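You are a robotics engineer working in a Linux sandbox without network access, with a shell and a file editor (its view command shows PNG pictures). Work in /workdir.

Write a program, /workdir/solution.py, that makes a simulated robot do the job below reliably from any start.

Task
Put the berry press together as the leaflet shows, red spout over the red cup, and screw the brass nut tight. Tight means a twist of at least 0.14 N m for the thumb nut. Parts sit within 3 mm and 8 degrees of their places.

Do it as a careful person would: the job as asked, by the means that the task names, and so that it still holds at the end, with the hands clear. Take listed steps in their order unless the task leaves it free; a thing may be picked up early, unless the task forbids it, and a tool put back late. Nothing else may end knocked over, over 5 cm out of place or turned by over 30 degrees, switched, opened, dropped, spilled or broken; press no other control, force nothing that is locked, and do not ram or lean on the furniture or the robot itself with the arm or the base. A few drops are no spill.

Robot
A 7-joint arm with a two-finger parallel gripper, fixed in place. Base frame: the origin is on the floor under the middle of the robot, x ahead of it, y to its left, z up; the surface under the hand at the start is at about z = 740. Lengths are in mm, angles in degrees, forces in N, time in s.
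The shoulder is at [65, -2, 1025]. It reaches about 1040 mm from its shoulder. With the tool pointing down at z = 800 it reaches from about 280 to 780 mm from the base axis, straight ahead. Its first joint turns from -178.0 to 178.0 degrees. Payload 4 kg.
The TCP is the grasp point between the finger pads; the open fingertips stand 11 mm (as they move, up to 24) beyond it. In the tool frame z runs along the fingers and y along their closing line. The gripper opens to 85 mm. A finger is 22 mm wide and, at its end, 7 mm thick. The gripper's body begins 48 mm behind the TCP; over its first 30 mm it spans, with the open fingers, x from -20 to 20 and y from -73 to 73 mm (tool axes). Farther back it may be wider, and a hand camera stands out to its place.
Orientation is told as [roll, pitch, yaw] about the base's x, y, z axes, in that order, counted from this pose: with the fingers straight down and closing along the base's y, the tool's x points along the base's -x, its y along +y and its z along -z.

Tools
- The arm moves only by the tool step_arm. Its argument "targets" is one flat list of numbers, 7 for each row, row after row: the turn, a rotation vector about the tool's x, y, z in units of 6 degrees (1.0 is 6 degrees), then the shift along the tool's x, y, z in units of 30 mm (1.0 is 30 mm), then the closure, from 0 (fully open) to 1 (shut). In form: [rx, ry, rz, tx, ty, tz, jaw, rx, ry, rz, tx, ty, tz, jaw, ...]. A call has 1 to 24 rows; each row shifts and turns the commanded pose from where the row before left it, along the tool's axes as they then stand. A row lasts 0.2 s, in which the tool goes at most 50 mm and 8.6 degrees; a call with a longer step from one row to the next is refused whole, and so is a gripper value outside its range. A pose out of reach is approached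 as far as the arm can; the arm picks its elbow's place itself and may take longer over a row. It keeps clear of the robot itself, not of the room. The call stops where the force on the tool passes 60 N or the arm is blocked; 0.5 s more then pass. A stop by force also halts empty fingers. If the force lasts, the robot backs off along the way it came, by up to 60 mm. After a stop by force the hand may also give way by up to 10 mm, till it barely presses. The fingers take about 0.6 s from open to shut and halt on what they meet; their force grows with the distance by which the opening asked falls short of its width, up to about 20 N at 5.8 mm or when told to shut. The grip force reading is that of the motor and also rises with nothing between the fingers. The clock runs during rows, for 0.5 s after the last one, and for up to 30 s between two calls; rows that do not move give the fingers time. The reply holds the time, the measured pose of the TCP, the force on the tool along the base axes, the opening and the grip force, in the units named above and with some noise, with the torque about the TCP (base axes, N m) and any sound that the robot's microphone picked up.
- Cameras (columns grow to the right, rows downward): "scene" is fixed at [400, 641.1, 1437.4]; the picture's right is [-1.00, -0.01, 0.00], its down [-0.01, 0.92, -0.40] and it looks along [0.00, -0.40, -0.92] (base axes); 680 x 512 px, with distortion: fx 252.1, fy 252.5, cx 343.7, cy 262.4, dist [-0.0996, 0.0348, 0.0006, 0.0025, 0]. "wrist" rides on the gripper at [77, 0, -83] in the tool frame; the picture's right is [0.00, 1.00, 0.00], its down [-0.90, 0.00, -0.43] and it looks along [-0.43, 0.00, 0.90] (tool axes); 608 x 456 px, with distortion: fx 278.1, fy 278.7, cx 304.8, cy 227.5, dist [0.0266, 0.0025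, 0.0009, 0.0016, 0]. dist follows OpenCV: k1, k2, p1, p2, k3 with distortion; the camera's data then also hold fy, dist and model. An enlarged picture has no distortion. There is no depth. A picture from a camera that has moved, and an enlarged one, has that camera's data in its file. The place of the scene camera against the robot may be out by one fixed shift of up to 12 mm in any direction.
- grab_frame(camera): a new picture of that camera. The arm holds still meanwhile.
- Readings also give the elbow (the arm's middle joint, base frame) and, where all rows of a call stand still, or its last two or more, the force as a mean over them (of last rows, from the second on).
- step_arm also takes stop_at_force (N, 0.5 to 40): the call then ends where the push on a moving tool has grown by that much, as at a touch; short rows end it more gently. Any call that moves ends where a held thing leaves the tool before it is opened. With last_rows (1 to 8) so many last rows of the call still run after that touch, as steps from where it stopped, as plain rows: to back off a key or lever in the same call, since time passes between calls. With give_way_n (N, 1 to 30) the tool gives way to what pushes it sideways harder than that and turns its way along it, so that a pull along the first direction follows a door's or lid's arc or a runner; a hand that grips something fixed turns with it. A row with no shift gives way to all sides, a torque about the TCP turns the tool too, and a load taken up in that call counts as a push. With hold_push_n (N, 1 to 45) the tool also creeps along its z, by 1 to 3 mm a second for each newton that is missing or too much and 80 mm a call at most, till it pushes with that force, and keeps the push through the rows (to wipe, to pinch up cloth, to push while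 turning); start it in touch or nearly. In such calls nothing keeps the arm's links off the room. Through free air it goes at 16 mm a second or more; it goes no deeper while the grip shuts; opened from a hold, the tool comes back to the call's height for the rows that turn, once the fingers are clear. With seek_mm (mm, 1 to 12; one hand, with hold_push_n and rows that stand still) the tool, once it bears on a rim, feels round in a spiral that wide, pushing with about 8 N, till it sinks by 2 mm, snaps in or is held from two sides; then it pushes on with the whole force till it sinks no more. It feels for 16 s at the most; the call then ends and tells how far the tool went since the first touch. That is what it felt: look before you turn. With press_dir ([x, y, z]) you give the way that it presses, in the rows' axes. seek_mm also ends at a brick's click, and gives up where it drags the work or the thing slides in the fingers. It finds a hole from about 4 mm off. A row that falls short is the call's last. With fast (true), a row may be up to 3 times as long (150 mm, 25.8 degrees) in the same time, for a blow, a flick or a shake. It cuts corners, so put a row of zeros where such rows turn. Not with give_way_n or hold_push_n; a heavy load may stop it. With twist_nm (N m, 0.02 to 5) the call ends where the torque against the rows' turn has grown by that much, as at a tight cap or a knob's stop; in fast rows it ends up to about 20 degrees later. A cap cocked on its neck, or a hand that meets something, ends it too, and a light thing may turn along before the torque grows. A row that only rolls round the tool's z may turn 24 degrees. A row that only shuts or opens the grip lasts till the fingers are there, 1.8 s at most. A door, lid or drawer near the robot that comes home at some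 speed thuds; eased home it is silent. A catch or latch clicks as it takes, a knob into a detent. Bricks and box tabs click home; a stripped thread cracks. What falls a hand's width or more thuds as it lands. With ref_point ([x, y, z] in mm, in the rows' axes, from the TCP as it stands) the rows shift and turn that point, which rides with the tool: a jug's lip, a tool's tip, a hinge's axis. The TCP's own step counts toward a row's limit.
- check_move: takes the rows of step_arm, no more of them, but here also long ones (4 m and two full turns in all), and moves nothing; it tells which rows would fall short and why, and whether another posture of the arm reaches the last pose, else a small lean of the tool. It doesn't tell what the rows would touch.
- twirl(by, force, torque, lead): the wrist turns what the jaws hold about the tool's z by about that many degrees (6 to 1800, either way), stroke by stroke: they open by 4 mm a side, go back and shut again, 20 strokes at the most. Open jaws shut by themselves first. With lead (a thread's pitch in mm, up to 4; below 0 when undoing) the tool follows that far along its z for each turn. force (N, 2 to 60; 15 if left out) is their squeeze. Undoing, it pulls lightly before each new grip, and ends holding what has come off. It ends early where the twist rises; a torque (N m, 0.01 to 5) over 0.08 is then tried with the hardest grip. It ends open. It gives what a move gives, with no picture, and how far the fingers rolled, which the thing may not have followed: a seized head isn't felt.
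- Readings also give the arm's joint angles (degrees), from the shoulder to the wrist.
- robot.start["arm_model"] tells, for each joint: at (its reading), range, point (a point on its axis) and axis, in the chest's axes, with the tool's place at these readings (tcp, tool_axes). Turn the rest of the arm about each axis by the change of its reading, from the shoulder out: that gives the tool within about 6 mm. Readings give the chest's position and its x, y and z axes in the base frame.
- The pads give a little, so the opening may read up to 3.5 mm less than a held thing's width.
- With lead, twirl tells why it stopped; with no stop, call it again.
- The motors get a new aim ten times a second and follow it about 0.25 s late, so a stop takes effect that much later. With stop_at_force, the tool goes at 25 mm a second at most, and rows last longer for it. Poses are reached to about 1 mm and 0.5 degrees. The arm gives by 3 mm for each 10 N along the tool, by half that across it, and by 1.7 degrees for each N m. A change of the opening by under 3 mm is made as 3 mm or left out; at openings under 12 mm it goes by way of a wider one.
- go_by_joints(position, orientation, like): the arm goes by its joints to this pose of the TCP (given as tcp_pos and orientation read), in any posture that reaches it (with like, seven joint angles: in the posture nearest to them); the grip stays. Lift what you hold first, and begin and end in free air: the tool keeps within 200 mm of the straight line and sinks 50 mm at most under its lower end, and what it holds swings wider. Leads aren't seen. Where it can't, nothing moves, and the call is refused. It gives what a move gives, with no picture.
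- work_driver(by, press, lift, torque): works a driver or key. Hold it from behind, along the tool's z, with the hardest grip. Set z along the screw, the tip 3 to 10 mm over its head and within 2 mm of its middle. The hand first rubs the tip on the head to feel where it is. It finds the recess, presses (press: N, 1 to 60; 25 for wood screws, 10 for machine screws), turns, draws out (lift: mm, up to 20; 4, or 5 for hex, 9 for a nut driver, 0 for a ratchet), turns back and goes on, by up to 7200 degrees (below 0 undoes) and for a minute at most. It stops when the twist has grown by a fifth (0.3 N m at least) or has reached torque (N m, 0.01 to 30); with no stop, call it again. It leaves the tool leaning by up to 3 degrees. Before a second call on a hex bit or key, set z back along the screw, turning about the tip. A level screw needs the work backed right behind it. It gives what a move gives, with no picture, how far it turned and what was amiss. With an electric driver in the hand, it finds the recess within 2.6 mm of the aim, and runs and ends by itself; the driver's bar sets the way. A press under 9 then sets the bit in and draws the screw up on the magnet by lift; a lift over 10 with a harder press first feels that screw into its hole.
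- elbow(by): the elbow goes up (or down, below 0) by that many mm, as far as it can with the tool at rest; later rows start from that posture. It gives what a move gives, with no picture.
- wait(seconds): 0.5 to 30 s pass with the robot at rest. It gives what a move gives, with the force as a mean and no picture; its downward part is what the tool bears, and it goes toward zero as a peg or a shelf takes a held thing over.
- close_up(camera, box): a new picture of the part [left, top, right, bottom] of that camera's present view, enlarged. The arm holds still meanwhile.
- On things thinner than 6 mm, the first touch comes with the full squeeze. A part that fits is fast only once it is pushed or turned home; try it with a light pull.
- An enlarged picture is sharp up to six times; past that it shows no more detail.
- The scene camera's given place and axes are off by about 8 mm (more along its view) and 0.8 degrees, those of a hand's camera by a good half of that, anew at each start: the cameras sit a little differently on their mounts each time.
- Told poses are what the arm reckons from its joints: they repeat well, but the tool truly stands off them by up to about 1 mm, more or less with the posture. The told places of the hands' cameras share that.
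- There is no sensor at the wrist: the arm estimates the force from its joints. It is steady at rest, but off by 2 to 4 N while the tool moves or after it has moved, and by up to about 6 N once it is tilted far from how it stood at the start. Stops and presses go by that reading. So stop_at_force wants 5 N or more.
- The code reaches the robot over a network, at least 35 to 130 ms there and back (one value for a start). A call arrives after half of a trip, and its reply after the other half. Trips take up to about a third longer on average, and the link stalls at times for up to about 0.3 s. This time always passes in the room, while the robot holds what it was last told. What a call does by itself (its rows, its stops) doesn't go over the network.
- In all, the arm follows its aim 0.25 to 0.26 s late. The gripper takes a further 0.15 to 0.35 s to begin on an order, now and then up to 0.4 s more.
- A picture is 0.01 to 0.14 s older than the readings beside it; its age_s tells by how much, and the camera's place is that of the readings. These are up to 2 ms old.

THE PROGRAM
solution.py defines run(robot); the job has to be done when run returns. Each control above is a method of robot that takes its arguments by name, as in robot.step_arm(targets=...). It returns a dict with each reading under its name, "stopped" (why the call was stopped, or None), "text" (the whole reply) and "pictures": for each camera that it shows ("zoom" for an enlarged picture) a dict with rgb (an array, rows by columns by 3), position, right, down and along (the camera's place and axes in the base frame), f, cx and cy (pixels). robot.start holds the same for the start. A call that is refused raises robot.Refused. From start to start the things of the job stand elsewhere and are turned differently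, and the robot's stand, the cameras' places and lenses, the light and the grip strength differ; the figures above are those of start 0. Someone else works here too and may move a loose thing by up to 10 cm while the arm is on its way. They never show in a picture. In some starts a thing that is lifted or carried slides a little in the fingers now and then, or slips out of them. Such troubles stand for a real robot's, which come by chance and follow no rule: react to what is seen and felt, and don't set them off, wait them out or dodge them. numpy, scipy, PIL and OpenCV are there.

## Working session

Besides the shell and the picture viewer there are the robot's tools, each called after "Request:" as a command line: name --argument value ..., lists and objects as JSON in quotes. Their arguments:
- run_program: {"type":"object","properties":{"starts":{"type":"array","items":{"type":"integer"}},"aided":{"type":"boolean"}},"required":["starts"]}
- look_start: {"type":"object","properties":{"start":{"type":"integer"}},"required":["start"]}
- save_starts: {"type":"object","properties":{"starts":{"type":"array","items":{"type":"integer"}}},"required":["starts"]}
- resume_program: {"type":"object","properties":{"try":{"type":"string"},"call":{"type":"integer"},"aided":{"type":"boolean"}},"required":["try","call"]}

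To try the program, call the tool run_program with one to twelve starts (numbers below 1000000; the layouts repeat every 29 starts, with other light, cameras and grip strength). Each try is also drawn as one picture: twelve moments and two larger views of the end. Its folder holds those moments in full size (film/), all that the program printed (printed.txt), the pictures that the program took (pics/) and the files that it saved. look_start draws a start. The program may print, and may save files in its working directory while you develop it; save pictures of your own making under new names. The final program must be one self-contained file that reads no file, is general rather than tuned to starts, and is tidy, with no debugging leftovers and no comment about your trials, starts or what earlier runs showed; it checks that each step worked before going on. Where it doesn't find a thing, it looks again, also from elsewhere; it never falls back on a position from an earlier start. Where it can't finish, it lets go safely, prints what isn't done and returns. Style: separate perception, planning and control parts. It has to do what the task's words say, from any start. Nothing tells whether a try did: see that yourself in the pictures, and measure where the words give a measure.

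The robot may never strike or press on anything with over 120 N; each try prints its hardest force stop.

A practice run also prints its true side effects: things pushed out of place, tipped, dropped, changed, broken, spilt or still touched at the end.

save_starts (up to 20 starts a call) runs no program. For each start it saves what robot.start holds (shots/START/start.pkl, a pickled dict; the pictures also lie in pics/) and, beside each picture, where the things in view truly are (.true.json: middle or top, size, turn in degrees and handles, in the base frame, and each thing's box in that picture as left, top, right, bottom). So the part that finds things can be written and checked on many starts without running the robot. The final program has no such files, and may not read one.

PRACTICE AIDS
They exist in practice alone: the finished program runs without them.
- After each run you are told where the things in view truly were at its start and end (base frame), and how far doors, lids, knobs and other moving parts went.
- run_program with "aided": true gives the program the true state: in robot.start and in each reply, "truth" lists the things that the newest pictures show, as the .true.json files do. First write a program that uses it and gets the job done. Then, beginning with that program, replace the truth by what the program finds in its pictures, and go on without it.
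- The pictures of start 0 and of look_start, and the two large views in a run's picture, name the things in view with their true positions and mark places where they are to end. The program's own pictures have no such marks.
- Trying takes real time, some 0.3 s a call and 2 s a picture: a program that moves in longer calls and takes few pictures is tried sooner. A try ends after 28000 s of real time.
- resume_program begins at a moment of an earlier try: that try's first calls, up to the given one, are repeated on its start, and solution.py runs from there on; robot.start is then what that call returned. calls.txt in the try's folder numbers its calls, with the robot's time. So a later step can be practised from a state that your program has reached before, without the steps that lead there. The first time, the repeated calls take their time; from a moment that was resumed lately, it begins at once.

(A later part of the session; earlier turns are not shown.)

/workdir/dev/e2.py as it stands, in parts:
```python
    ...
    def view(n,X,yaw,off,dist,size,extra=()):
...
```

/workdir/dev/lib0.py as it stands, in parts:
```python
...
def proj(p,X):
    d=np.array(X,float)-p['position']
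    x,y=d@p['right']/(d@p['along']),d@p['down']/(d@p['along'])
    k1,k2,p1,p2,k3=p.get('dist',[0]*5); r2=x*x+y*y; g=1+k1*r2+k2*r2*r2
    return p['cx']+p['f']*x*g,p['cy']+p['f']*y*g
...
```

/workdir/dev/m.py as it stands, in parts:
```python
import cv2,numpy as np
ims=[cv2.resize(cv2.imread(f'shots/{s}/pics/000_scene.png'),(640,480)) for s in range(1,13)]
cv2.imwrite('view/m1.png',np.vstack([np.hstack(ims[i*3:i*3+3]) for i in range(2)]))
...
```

View /workdir/view/g.png

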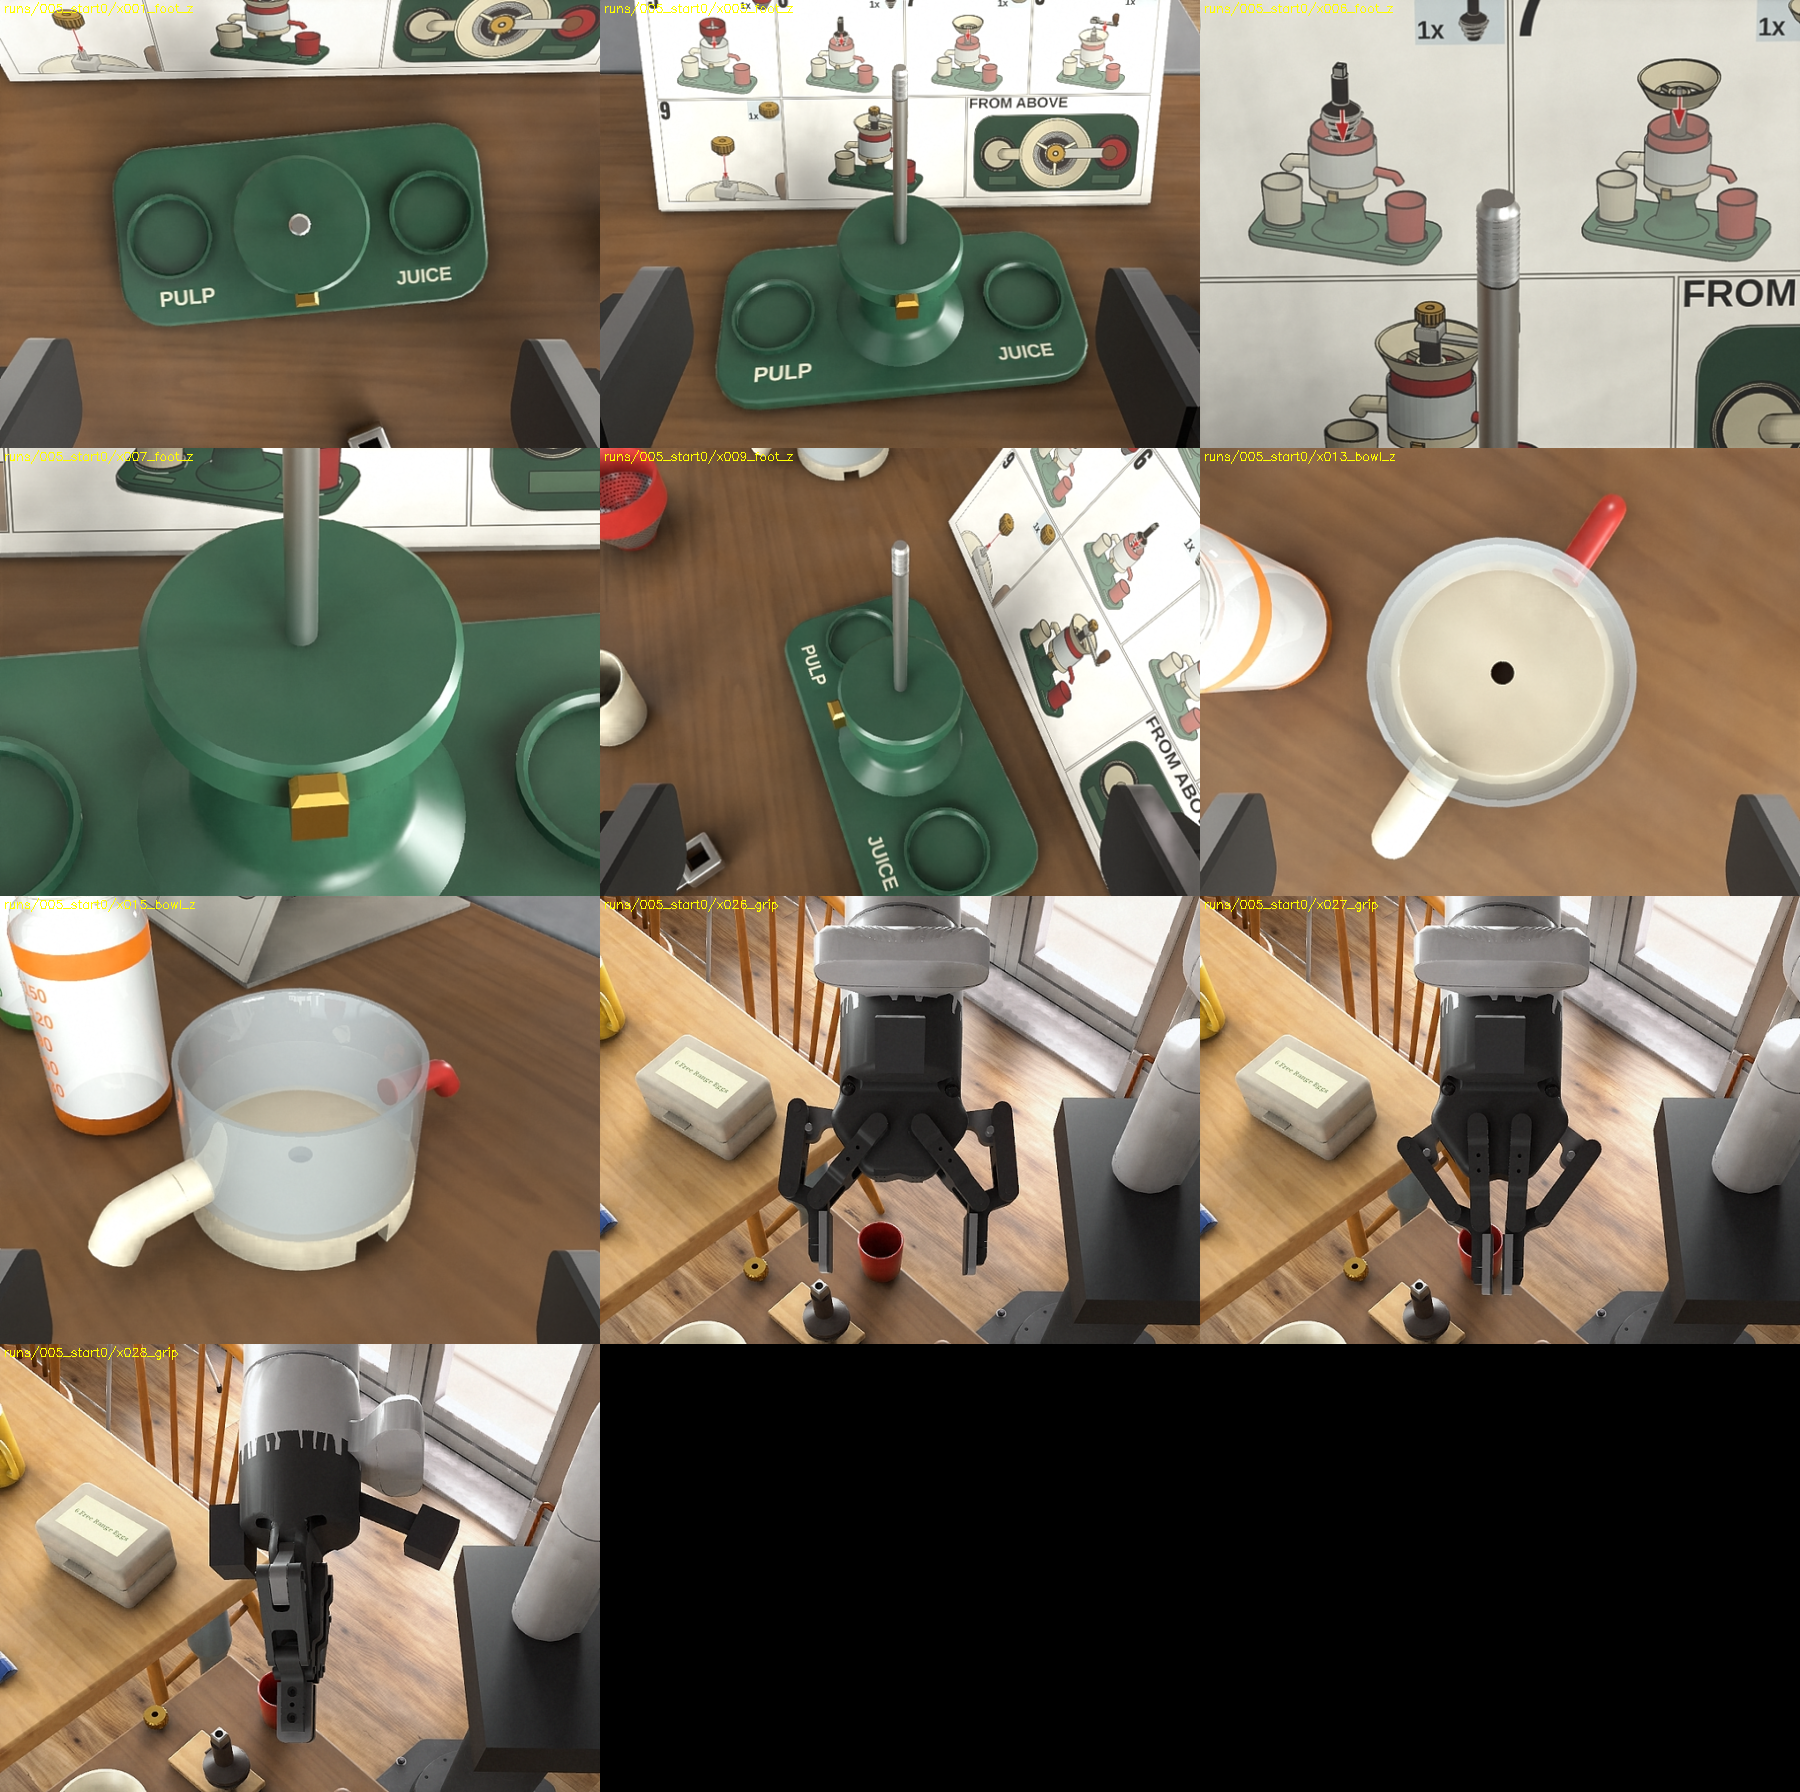

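```bash
cd /workdir; mkdir -p src; cat > src/00_head.py <<'EOF'
"""Assembles the berry press in the leaflet's order and tightens its thumb nut.

The file has five parts: geometry (frames and the shapes of the parts), perception (finding and
measuring the parts in pictures), planning (reach, clearance, choice of grips), control (moving
the arm and the gripper) and the job itself. Lengths are in mm, angles in degrees.
"""
import itertools
from dataclasses import dataclass, field

import cv2
import numpy as np
from scipy.spatial import cKDTree
from scipy.spatial.transform import Rotation

# ======================================================================================
# Geometry
# ======================================================================================

X, Y, Z = np.eye(3)
TOOL_DOWN = np.diag([-1.0, 1.0, -1.0])


def unit(v):
    return v / np.maximum(np.linalg.norm(v, axis=-1, keepdims=True), 1e-9)


def wrap(angle, period=360.0):
    return (angle + period / 2) % period - period / 2


def frame(position=(0, 0, 0), axes=None):
    pose = np.eye(4)
    pose[:3, 3] = position
    if axes is not None:
        pose[:3, :3] = axes
    return pose


def shift(x=0.0, y=0.0, z=0.0):
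    return frame((x, y, z))


def turn(axis, angle):
    return frame(axes=Rotation.from_rotvec(np.asarray(axis, float) * angle, degrees=True).as_matrix())


def twist(vector):
    """The pose for three shifts followed by a rotation vector."""
    return frame(vector[:3], Rotation.from_rotvec(vector[3:], degrees=True).as_matrix())


def untwist(pose):
    return np.r_[pose[:3, 3], Rotation.from_matrix(pose[:3, :3]).as_rotvec(degrees=True)]


def inverse(pose):
    return frame(-pose[:3, :3].T @ pose[:3, 3], pose[:3, :3].T)


def apply(pose, points):
    return np.asarray(points, float) @ pose[:3, :3].T + pose[:3, 3]


def bearing(vector):
    return float(np.degrees(np.arctan2(vector[1], vector[0])))


def heading(angle):
    return np.array([np.cos(np.radians(angle)), np.sin(np.radians(angle)), 0.0])


def angle_between(a, b):
    return float(np.degrees(np.arccos(np.clip(unit(a) @ unit(b), -1, 1))))


def tilt(pose):
    return angle_between(pose[:3, 2], Z)


def aligned(pose, direction, pivot=(0, 0, 0)):
    """The pose turned the least about its own point `pivot` so that its z is `direction`."""
    axis = unit(np.cross(pose[:3, 2], direction))
    centre = frame(apply(pose, pivot))
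    return centre @ turn(axis, angle_between(pose[:3, 2], direction)) @ inverse(centre) @ pose


def between(a, b, share):
    rotation = untwist(inverse(a) @ b)[3:]
    return frame(a[:3, 3] + share * (b[:3, 3] - a[:3, 3]), (a @ turn(rotation, share))[:3, :3])


def separation(a, b):
    """Distance and angle between two poses."""
    step = untwist(inverse(a) @ b)
    return float(np.linalg.norm(step[:3])), float(np.linalg.norm(step[3:]))

EOF
cat > src/10_mesh.py <<'EOF'

class Mesh:
    """Quadrilaterals with a colour each, and the edges between them that a picture may show."""

    FIELDS = ("faces", "normals", "colours", "edges", "sides", "creased")

    def __init__(self, *arrays):
        self.faces, self.normals, self.colours, self.edges, self.sides, self.creased = arrays

    def __add__(self, other):
        return Mesh(*(np.concatenate([getattr(self, f), getattr(other, f)]) for f in self.FIELDS))

    def at(self, pose):
        spin = pose[:3, :3].T
        return Mesh(apply(pose, self.faces), self.normals @ spin, self.colours,
                    apply(pose, self.edges), self.sides @ spin, self.creased)

    def blank(self):
        """The same surface, hiding what is behind it but with no edges to look for."""
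        return Mesh(self.faces, self.normals, self.colours, self.edges[:0], self.sides[:0], self.creased[:0])

    def scatter(self, spacing):
        """Points spread evenly over the surface, with the index of the face of each."""
        a, b, c, d = self.faces.transpose(1, 0, 2)
        area = np.linalg.norm(np.cross(c - a, d - b), axis=1) / 2
        rng = np.random.default_rng(0)
        index = rng.choice(len(area), int(6 * area.sum() / spacing ** 2) + 50, p=area / area.sum())
        u, v = rng.random((2, len(index), 1))
        points = (a[index] * (1 - u) + b[index] * u) * (1 - v) + (d[index] * (1 - u) + c[index] * u) * v
        keep = np.unique(np.floor(points / spacing), axis=0, return_index=True)[1]
        return points[keep], index[keep]


def loft(loops, colours):
    """The surface through closed loops that run anticlockwise and rise along its outside."""
    loops = np.asarray(loops, float)
    following = np.roll(loops, -1, axis=1)
    faces = np.stack([loops[:-1], following[:-1], following[1:], loops[1:]], axis=2)
    normals = unit(np.cross(faces[:, :, 2] - faces[:, :, 0], faces[:, :, 3] - faces[:, :, 1]))
    paint = np.broadcast_to(np.reshape(colours, (-1, 1)), faces.shape[:2])
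    edges = np.concatenate([faces[1:, :, :2].reshape(-1, 2, 3), faces[:, :, ::3].reshape(-1, 2, 3)])
    sides = np.concatenate([np.stack([normals[:-1], normals[1:]], axis=2).reshape(-1, 2, 3),
                            np.stack([np.roll(normals, 1, axis=1), normals], axis=2).reshape(-1, 2, 3)])
    creased = np.sum(sides[:, 0] * sides[:, 1], axis=1) < np.cos(np.radians(35))
    repainted = (paint[:-1] != paint[1:]).ravel()
    creased[:len(repainted)] |= repainted
    return Mesh(faces.reshape(-1, 4, 3), normals.reshape(-1, 3), paint.ravel(), edges, sides, creased)


def circle(radius, z, count=48):
    return np.array([radius * heading(a) + z * Z for a in np.arange(count) * 360 / count])


def lathe(profile, colours, count=48):
    return loft([circle(radius, z, count) for radius, z in profile], colours)


def rectangle(x, y, z):
    return np.array([[x, y, z], [-x, y, z], [-x, -y, z], [x, -y, z]], float)


def rounded(x, y, radius, z):
    corners = rectangle(x - radius, y - radius, z)
    return np.array([corner + radius * heading(90 * i + a) for i, corner in enumerate(corners)
                     for a in np.linspace(0, 90, 7)])


def box(low, high, colour):
    x, y, z = (np.array(high, float) - low) / 2
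    loops = [rectangle(0, 0, -z), rectangle(x, y, -z), rectangle(x, y, z), rectangle(0, 0, z)]
    return loft(loops, colour).at(frame((np.array(high, float) + low) / 2))


def pipe(path, radius, colour):
    """A round pipe along (x, z) points, shut at its far end."""
    points = np.array([[x, 0, z] for x, z in path], float)
    rings = [apply(aligned(frame(p), way), circle(radius, 0, 16))
             for p, way in zip(points, unit(np.gradient(points, axis=0)))]
    return loft(rings + [np.tile(points[-1], (16, 1))], colour)

EOF
cat > src/20_view.py <<'EOF'

# ======================================================================================
# Perception
# ======================================================================================

class View:
    """A picture with its camera; a hand camera's told pose is corrected by the shared `mount`."""

    def __init__(self, picture, mount, tool, screens=()):
        self.rgb = np.asarray(picture["rgb"])
        self.size = np.array(self.rgb.shape[1::-1])
        self.focal = np.array([picture["f"], picture.get("fy", picture["f"])], float)
        self.centre = np.array([picture["cx"], picture["cy"]], float)
        self.distortion = np.array(picture.get("dist", np.zeros(5)), float)
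        axes = np.array([picture[key] for key in ("right", "down", "along")], float).T
        self.told = frame(picture["position"], Rotation.from_matrix(axes).as_matrix())
        self.mount, self.tool, self.screens = mount, tool, list(screens)
        self.smooth = np.sqrt(cv2.GaussianBlur(self.rgb.astype(np.float32), (0, 0), 0.8) + 8) * 16

    @property
    def pose(self):
        return self.told @ self.mount

    def project(self, points, pose=None):
        local = apply(inverse(self.pose if pose is None else pose), points)
        x, y = np.moveaxis(np.clip(local[..., :2] / np.maximum(local[..., 2:], 1.0), -2, 2), -1, 0)
        k1, k2, p1, p2, _ = self.distortion
        r2 = x * x + y * y
        gain = 1 + k1 * r2 + k2 * r2 * r2
        bent = [x * gain + 2 * p1 * x * y + p2 * (r2 + 2 * x * x), y * gain + 2 * p2 * x * y + p1 * (r2 + 2 * y * y)]
        return np.stack(bent, axis=-1) * self.focal + self.centre

    def on_level(self, pixels, z):
        """Where the rays through these pixels reach the height z."""
        matrix = np.array([[self.focal[0], 0, self.centre[0]], [0, self.focal[1], self.centre[1]], [0, 0, 1]])
        flat = cv2.undistortPoints(np.asarray(pixels, float).reshape(-1, 1, 2), matrix, self.distortion)[:, 0]
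        rays = np.c_[flat, np.ones(len(flat))] @ self.pose[:3, :3].T
        return self.pose[:3, 3] + rays * ((z - self.pose[2, 3]) / np.minimum(rays[:, 2:], -1e-3))

    def contains(self, pixels, margin=2):
        return np.all((pixels >= margin) & (pixels < self.size - 1 - margin), axis=-1)

    def scale(self, point):
        """Pixels per mm at a point."""
        return self.focal[0] / max((point - self.pose[:3, 3]) @ self.pose[:3, 2], 1.0)

    def sample(self, image, pixels):
        grid = pixels.astype(np.float32).reshape(len(pixels), -1, 2)
        values = cv2.remap(image, grid, None, cv2.INTER_LINEAR, borderMode=cv2.BORDER_REPLICATE)
        return values.reshape(pixels.shape[:-1] + image.shape[2:])


def hidden(points, eye, meshes):
    """Which points lie behind an opaque face of the meshes, seen from the eye."""
    rays = (points - eye).astype(np.float32)
    result = np.zeros(len(points), bool)
    for mesh in meshes:
        corners = mesh.faces - eye
        depth = np.sum(corners[:, 0] * mesh.normals, axis=1)
        front = (depth < 0) & (mesh.colours != CLEAR)
        corners, depth = corners[front], depth[front].astype(np.float32)
        walls = np.cross(corners, np.roll(corners, -1, axis=1)).astype(np.float32)
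        behind = rays @ mesh.normals[front].T.astype(np.float32) < depth - 0.3
        for k in range(4):
            behind &= rays @ walls[:, k].T <= 0
        result |= behind.any(axis=1)
    return result


def visible_edges(mesh, pose, view, count=500):
    """Points on the creases and outlines that the view shows, and their directions (own frame)."""
    eye = view.pose[:3, 3]
    own_eye = apply(inverse(pose), eye)
    facing = np.einsum("ijk,ik->ij", mesh.sides, own_eye - mesh.edges.mean(axis=1)) > 0
    edges = mesh.edges[(facing[:, 0] != facing[:, 1]) | (mesh.creased & facing.any(axis=1))]
    way = edges[:, 1] - edges[:, 0]
    ends = view.project(apply(pose, edges))
    lengths = np.linalg.norm(ends[:, 1] - ends[:, 0], axis=1) * view.contains(ends, -view.size[0] / 3).any(axis=1)
    marks = np.r_[0, np.cumsum(lengths)]
    spots = np.linspace(0, marks[-1], min(count, int(marks[-1] / 2)) + 2)[1:-1]
    index = np.searchsorted(marks, spots) - 1
    points = edges[index, 0] + way[index] * ((spots - marks[index]) / lengths[index])[:, None]
    world = apply(pose, points)
    keep = view.contains(view.project(world), 4) & ~hidden(points, own_eye, [mesh]) & ~hidden(world, eye, view.screens)
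    return points[keep], unit(way[index])[keep]


def edge_normals(view, pose, points, ways):
    pixels = view.project(apply(pose, points))
    along = unit(view.project(apply(pose, points + 0.2 * ways)) - pixels)
    return pixels, along[:, ::-1] * (1, -1)


def edge_profile(view, pixels, normals, reach):
    """The strength of the edges that cross each normal, from -reach to reach pixels."""
    steps = np.arange(-reach - 1, reach + 2)[None, :, None]
    along = normals[:, None, ::-1] * (1, -1)
    line = pixels[:, None] + steps * normals[:, None]
    colours = sum(view.sample(view.smooth, line + k * along) for k in (-3, -1.5, 0, 1.5, 3)) / 5
    return np.linalg.norm(colours[:, 2:] - colours[:, :-2], axis=2) / 2


def edge_candidates(view, pixels, normals, reach, count=4):
    """Offsets along each normal of its strongest edges, and their weights from 0 to 1."""
    strength = edge_profile(view, pixels, normals, int(reach) + 2)
    left, middle, right = strength[:, :-2], strength[:, 1:-1], strength[:, 2:]
    peaks = np.where((middle > left) & (middle >= right) & (middle > 1.5), middle, 0)
    offsets = np.arange(middle.shape[1]) - middle.shape[1] // 2 \
        + 0.5 * (left - right) / np.minimum(left - 2 * middle + right, -1e-6)
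    best = np.argsort(-peaks, axis=1)[:, :count]
    peaks = np.take_along_axis(peaks, best, axis=1)
    return np.take_along_axis(offsets, best, axis=1), peaks / (peaks + 6)

EOF
cat > dev/dimfit.py <<'EOF'
import pickle,glob,sys
for f in ('00_head','10_mesh','20_view'): exec(open(f'src/{f}.py').read())
GREEN,RED,CREAM,CLEAR,DARK,STEEL,BRASS,WOOD,MESH=range(9)
mount=np.eye(4)
try: mount[:]=pickle.load(open('dev/mount0.pkl','rb'))
except: pass
def load(f,mount=mount):
    d=pickle.load(open(f[:-4]+'.pkl','rb')); d['rgb']=cv2.imread(f)[...,::-1].copy()
    v=View(d,mount,frame(*d['tool'])); v.d=d; return v
def overlay(v,mesh,pose,col=(255,0,255)):
    im=cv2.resize(v.rgb[...,::-1],None,fx=1.5,fy=1.5,interpolation=cv2.INTER_CUBIC)
    p,w=visible_edges(mesh,pose,v,900)
    for u in (v.project(apply(pose,p))+0.5)*1.5-0.5: im[int(round(u[1])):int(round(u[1]))+2,int(round(u[0])):int(round(u[0]))+2]=col
    return im
def dimfit(build,P,pose,views,free,fit_mount=False,sched=(4,3,2,1.5,1,0.7,0.5,0.4,0.3,0.3),prior=1.0,posefree=(0,1,5)):
    P=dict(P); P0=dict(P)
    for s in sched:
        mesh=build(P); A=[];b=[]
        dm=[build({**P,k:P[k]+0.01}) for k in free]
        for v in views:
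            pts,ways=visible_edges(mesh,pose,v,900)
            if not len(pts): continue
            e0=mesh.edges[:,0]; d=mesh.edges[:,1]-e0; L=np.maximum((d*d).sum(1),1e-9)
            t=np.clip(np.einsum('pek,ek->pe',pts[:,None]-e0,d)/L,0,1)
            i=np.argmin(np.linalg.norm(pts[:,None]-e0-t[...,None]*d,axis=2),1); t=t[np.arange(len(i)),i][:,None]
            px,n=edge_normals(v,pose,pts,ways); sc=v.scale(pose[:3,3]); sg=max(s*sc,1.0)
            off,w=edge_candidates(v,px,n,2.5*sg)
            w=w*np.exp(-0.5*(off/sg)**2); k=w.argmax(1); r=off[np.arange(len(k)),k]; w=w.max(1)
            J=[]
            for m in dm: J.append(((v.project(apply(pose,m.edges[i,0]*(1-t)+m.edges[i,1]*t))-px)*n).sum(1)/0.01)
            for a in posefree: J.append(((v.project(apply(pose@twist(np.eye(6)[a]*.01),pts))-px)*n).sum(1)/0.01)
            if fit_mount:
                for a in range(6): J.append(((v.project(apply(pose,pts),v.pose@twist(np.eye(6)[a]*.01))-px)*n).sum(1)/0.01)
            A.append(np.array(J).T*np.sqrt(w)[:,None]/sc); b.append(r*np.sqrt(w)/sc)
        A=np.vstack(A);b=np.concatenate(b); n=len(free)
        reg=np.r_[np.ones(n)*prior*(1+20*(s>1.6)),np.ones(A.shape[1]-n)*0.05]
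        x=np.linalg.solve(A.T@A+np.diag(reg),A.T@b+reg*np.r_[[P0[k]-P[k] for k in free],np.zeros(A.shape[1]-n)])
        for k,dx in zip(free,x): P[k]+=dx
        d=np.zeros(6); d[list(posefree)]=x[n:n+len(posefree)]; pose=pose@twist(d)
        if fit_mount: mount[:]=mount@twist(x[-6:])
    print({k:round(float(P[k]),1) for k in free},'pose',untwist(pose).round(2),'rms',np.sqrt((b**2).mean()).round(3),'mount',untwist(mount).round(2))
    return P,pose
def sheet(views,mesh,pose,out='view/g.png',cols=2):
    ims=[cv2.resize(overlay(v,mesh,pose),(800,600)) for v in views]
    while len(ims)%cols: ims.append(ims[0]*0)
    cv2.imwrite(out,np.vstack([np.hstack(ims[i:i+cols]) for i in range(0,len(ims),cols)]))
def rz(v,px,axis):
    """point on the plane through the vertical axis that faces the camera / or contains the camera"""
    a=v.on_level([px],700)[0]; e=v.pose[:3,3]; d=unit(a-e); h=unit((np.r_[axis[:2],0]-e)*[1,1,0]); out=[]
    t=((np.r_[axis[:2],0]-e)@h)/(d@h); q=e+t*d
    return np.linalg.norm(q[:2]-axis[:2]).round(1),(q[2]-740).round(1)
EOF
cat > dev/f1.py <<'EOF'
exec(open('dev/dimfit.py').read())
def foot(P):
    g=type('o',(),P)
    m=loft([rounded(g.L,g.W,g.cr,0),rounded(g.L,g.W,g.cr,g.t-g.ch),rounded(g.L-g.ch,g.W-g.ch,g.cr-g.ch,g.t),rounded(0,0,0,g.t)],GREEN)
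    for s in (-1,1): m=m+lathe([(g.ro,g.t-1),(g.ro,g.rh),(g.ri,g.rh),(g.ri,g.t-1)],GREEN).at(shift(s*g.rx,g.ry))
    m=m+lathe([(g.fr,g.t),(g.nr,g.t+14),(g.nr,g.h-30),(g.pr,g.h-g.pt),(g.pr,g.h-g.pc),(g.pr-g.pc,g.h),(0,g.h)],GREEN)
    m=m+lathe([(g.rr,g.h-1),(g.rr,g.top-g.tc),(g.tr,g.top),(0,g.top)],STEEL,24)
    return m+box((-g.kw,-g.ky,g.k0),(g.kw,-39,g.k1),BRASS)
P=dict(L=128,W=62,cr=26,t=10,ch=2,ro=29,ri=26,rh=17,rx=90,ry=0,fr=44,nr=30,h=80,pr=40,pt=14,pc=2,rr=4,top=228,tc=2,tr=2.7,kw=6,ky=48,k0=64,k1=78)
D='runs/005_start0/'
vs=[load(D+f'x{i:03d}_foot_z.png') for i in (1,5,7,9,11,3,6,10)]
pose=shift(456,532,740)@turn(Z,-40)
print(rz(vs[1],(305,246),pose[:3,3]),rz(vs[1],(305,67),pose[:3,3]),rz(vs[3],(305,244),pose[:3,3]))
if __name__=='__main__':
    P,pose=dimfit(foot,P,pose,vs[:6],['h','rx','t','rh'],True,sched=(6,5,4,3,3,2,2))
    P,pose=dimfit(foot,P,pose,vs,[k for k in P if k not in('top',)],True,sched=(2,1.5,1,1,.7,.7,.5,.5,.4,.3))
    sheet([vs[i] for i in (0,1,2,3)],foot(P),pose)
    pickle.dump(mount,open('dev/mount0.pkl','wb'))
EOF
time python3 dev/f1.py
```

```text
(np.float64(0.2), np.float64(93.1)) (np.float64(0.2), np.float64(226.3)) (np.float64(0.5), np.float64(91.1))
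{'h': 85.4, 'rx': 89.9, 't': 10.8, 'rh': 16.4} pose [454.32 531.88 740.     0.     0.   -39.4 ] rms 0.702 mount [ 0.17  1.97 -5.35 -0.11 -0.1  -0.32]
{'L': 128.4, 'W': 62.4, 'cr': 29.7, 't': 10.7, 'ch': 2.4, 'ro': 29.1, 'ri': 26.9, 'rh': 15.8, 'rx': 90.2, 'ry': -0.2, 'fr': 44.0, 'nr': 31.0, 'h': 89.6, 'pr': 40.2, 'pt': 14.5, 'pc': 2.1, 'rr': 4.0, 'tc': 2.1, 'tr': 2.8, 'kw': 6.6, 'ky': 47.4, 'k0': 63.4, 'k1': 78.4} pose [454.9  532.1  740.     0.     0.   -39.52] rms 0.219 mount [-0.03  0.72 -6.44 -0.16  0.01 -0.16]
real	0m8.225s
user	0m14.919s
sys	0m0.385s
```

View /workdir/view/g.png

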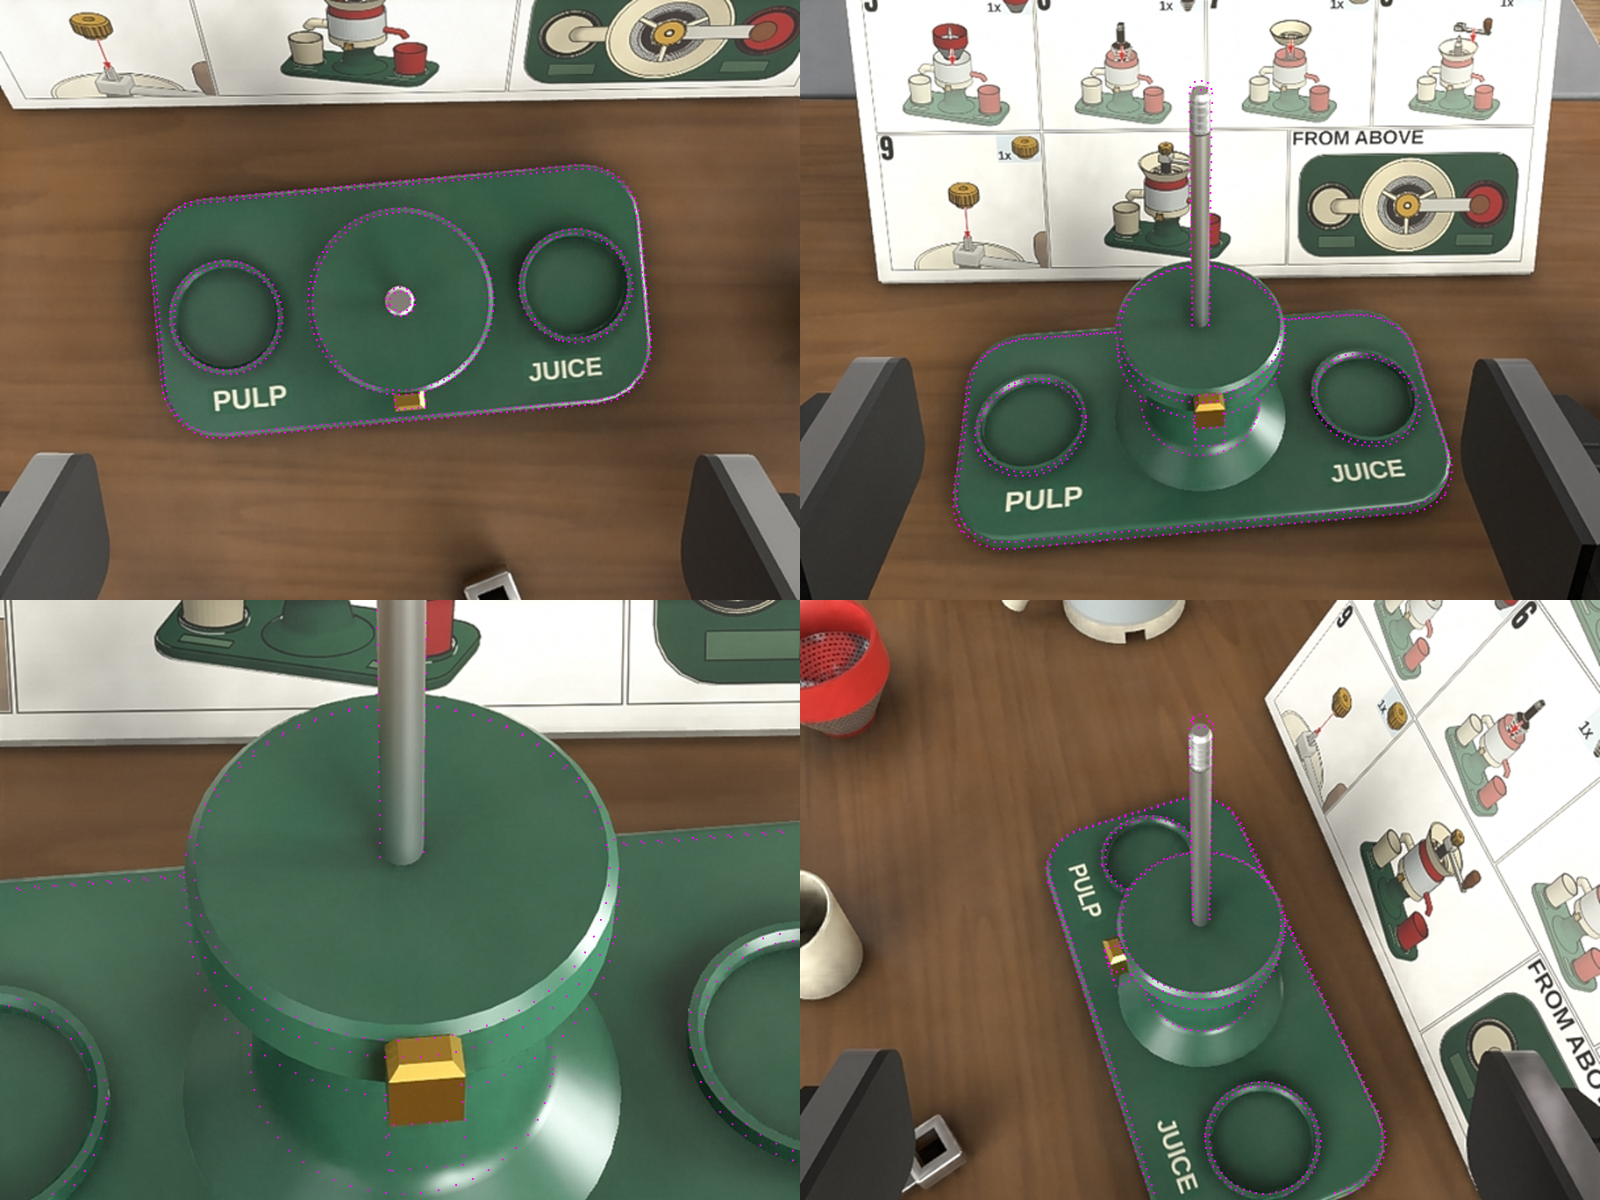

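```bash
cd /workdir; cat > dev/ba.py <<'EOF'
exec(open('dev/dimfit.py').read())
from scipy.optimize import least_squares
def rays(v,px):
    K=np.array([[v.focal[0],0,v.centre[0]],[0,v.focal[1],v.centre[1]],[0,0,1]])
    f=cv2.undistortPoints(np.asarray(px,float).reshape(-1,1,2),K,v.distortion)[:,0]
    return unit(np.c_[f,np.ones(len(f))])
def ba(vs):
    sift=cv2.SIFT_create(1500,contrastThreshold=0.02); F=[]
    for v in vs:
        k,d=sift.detectAndCompute(cv2.cvtColor(v.rgb,cv2.COLOR_RGB2GRAY),None)
        F.append((rays(v,np.array([x.pt for x in k])-0.25),d))
    M=[]
    def res(x,M,full=False):
        m=twist(x); out=[]
        for i,j,a,b in M:
            A=vs[i].told@m;B=vs[j].told@m; a=a@A[:3,:3].T;b=b@B[:3,:3].T; t=B[:3,3]-A[:3,3]
            n=np.cross(a,b); s=(n*n).sum(1); da=(np.cross(t,b)*n).sum(1)/s; db=(np.cross(t,a)*n).sum(1)/s
            gap=n@t/np.sqrt(s); r=gap/(0.4+np.hypot(da,db)*0.0008)
            out.append((r,da,db,np.sqrt(s)) if full else r)
        return out if full else np.concatenate(out)
    for i in range(len(vs)):
        for j in range(i):
            if np.linalg.norm(vs[i].told[:3,3]-vs[j].told[:3,3])<40: continue
            m=[a for a,b in cv2.BFMatcher().knnMatch(F[i][1],F[j][1],k=2) if a.distance<0.75*b.distance]
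            if len(m)<8: continue
            e=(i,j,F[i][0][[a.queryIdx for a in m]],F[j][0][[a.trainIdx for a in m]])
            r,da,db,s=res(np.zeros(6),[e],True)[0]; ok=(abs(r)<20)&(da>150)&(db>150)&(s>0.03)&(da<2500)
            if ok.sum()>=8: M.append((i,j,e[2][ok],e[3][ok]))
    x=np.zeros(6)
    for sc in (5,2,1,0.5):
        o=least_squares(res,x,args=(M,),loss='cauchy',f_scale=sc); x=o.x
    print(len(M),len(o.fun),np.median(abs(o.fun)).round(2),x.round(2),np.sqrt(np.diag(np.linalg.inv(o.jac.T@o.jac))).round(2))
    return x
if __name__=='__main__':
    f4=[f for f in sorted(glob.glob('runs/004_start0/x*.png')) if '_z' not in f]
    f5=[f for f in sorted(glob.glob('runs/005_start0/x*.png')) if '_z' not in f and 'grip' not in f and 'fing' not in f]
    ba([load(f) for f in f4]); ba([load(f) for f in f5]); x=ba([load(f) for f in f4+f5+glob.glob('runs/005_start0/x00[159]*png')])
    pickle.dump(twist(x),open('dev/mount0.pkl','wb'))
EOF
time python3 dev/ba.py
```

```text
71 2856 0.45 [-21.26   0.56  -9.27  -0.18  -0.07  -0.08] [8.12 0.71 0.23 0.05 0.03 0.01]
23 851 0.54 [ 1.6  -0.13 -8.61 -0.2   0.02 -0.08] [0.38 0.32 0.46 0.04 0.04 0.03]
229 7308 0.48 [ 1.29 -0.46 -8.89 -0.17  0.01 -0.08] [0.08 0.07 0.09 0.01 0.01 0.01]
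real	0m11.830s
user	0m19.665s
sys	0m0.614s
```

```bash
cd /workdir; python3 - <<'EOF'
s=open('dev/dimfit.py').read()
s=s.replace("        for v in views:\n            pts,ways","        keys=sorted({v.key for v in views})\n        for v in views:\n            pts,ways")
s=s.replace("            if fit_mount:\n                for a in range(6): J.append(((v.project(apply(pose,pts),v.pose@twist(np.eye(6)[a]*.01))-px)*n).sum(1)/0.01)\n",
"            for kk in keys:\n                for a in range(3): J.append(((v.project(apply(pose,pts),shift(*np.eye(3)[a]*.01)@v.pose)-px)*n).sum(1)/0.01*(kk==v.key))\n")
s=s.replace("np.ones(A.shape[1]-n)*0.05]","np.ones(len(posefree))*0.05,np.ones(3*len(keys))*15]")
s=s.replace("np.zeros(A.shape[1]-n)])","np.zeros(len(posefree)),np.concatenate([-SH.setdefault(kk,np.zeros(3)) for kk in keys])])")
s=s.replace("        if fit_mount: mount[:]=mount@twist(x[-6:])\n","        for kk,dx in zip(keys,x[-3*len(keys):].reshape(-1,3)):\n            SH[kk]=SH[kk]+dx\n        for v in views: v.told=shift(*SH[v.key])@v.told0\n")
s=s.replace("'mount',untwist(mount).round(2))","'shifts',[SH[k].round(1).tolist() for k in keys])")
s=s.replace("v.d=d; return v","v.d=d; v.key=tuple(d['tool'][0].round()); v.told0=v.told.copy(); return v")
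s=s.replace("mount=np.eye(4)\n","mount=np.eye(4); SH={}\n")
s=s.replace("(800,600)","(640,480)").replace("cols=2","cols=3")
open('dev/dimfit.py','w').write(s)
EOF
cat > dev/f1.py <<'EOF'
exec(open('dev/dimfit.py').read())
def foot(P):
    g=type('o',(),P)
    m=loft([rounded(g.L,g.W,g.cr,0),rounded(g.L,g.W,g.cr,g.t-g.ch),rounded(g.L-g.ch,g.W-g.ch,g.cr-g.ch,g.t),rounded(0,0,0,g.t)],GREEN)
    for s in (-1,1): m=m+lathe([(g.ro,g.t-1),(g.ro,g.rh),(g.ri,g.rh),(g.ri,g.t-1)],GREEN).at(shift(s*g.rx,g.ry))
    m=m+lathe([(g.fr,g.t-1),(g.fr,g.t),(g.nr,g.t+14),(g.nr-2,g.t+24),(g.nr,g.h-30),(g.pr,g.h-g.pt),(g.pr,g.h-g.pc),(g.pr-g.pc,g.h),(0,g.h)],GREEN)
    m=m+lathe([(g.rr,g.h-1),(g.rr,g.top-g.tc),(g.tr,g.top),(0,g.top)],STEEL,24)
    return m+box((-g.kw,-g.ky,g.k0),(g.kw,-39,g.k1),BRASS)
P=dict(L=128,W=62,cr=29,t=11,ch=2,ro=29,ri=26.5,rh=18,rx=90,ry=0,fr=47,nr=30,h=94,pr=40,pt=14,pc=2,rr=4,top=228,tc=2,tr=2.7,kw=6.5,ky=48,k0=74,k1=86)
D='runs/005_start0/'
vs=[load(D+f'x{i:03d}_foot_z.png') for i in (1,5,7,9,11,3,6,10,2)]
pose=shift(456,532,740)@turn(Z,-40)
print(rz(vs[1],(305,246),pose[:3,3]),rz(vs[1],(305,67),pose[:3,3]),rz(vs[3],(305,244),pose[:3,3]))
P,pose=dimfit(foot,P,pose,vs[:6],['h','rx','t','rh'],sched=(3,2,2,1.5))
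P,pose=dimfit(foot,P,pose,vs,[k for k in P],sched=(2,1.5,1,1,.7,.7,.5,.5,.4,.3))
sheet([vs[i] for i in (1,2,4,5,6,8)],foot(P),pose)
EOF
time python3 dev/f1.py
```

```text
(np.float64(1.2), np.float64(90.0)) (np.float64(1.1), np.float64(227.5)) (np.float64(0.9), np.float64(89.1))
{'h': 93.0, 'rx': 90.2, 't': 14.1, 'rh': 18.3} pose [456.58 532.11 740.     0.     0.   -39.62] rms 0.453 shifts [[-0.2, -0.1, 0.0], [-0.0, 0.2, -0.3], [0.2, -0.0, -0.1]]
{'L': 127.9, 'W': 62.1, 'cr': 30.0, 't': 14.0, 'ch': 1.9, 'ro': 29.0, 'ri': 26.9, 'rh': 18.9, 'rx': 90.1, 'ry': -0.2, 'fr': 46.1, 'nr': 30.9, 'h': 93.0, 'pr': 40.1, 'pt': 14.8, 'pc': 2.1, 'rr': 4.0, 'top': 226.3, 'tc': 2.5, 'tr': 2.9, 'kw': 6.5, 'ky': 47.0, 'k0': 75.5, 'k1': 88.9} pose [456.59 532.11 740.     0.     0.   -39.6 ] rms 0.201 shifts [[-0.2, -0.1, -0.1], [0.0, 0.2, -0.0], [0.2, -0.0, -0.1]]
real	0m8.008s
user	0m14.764s
sys	0m0.367s
```

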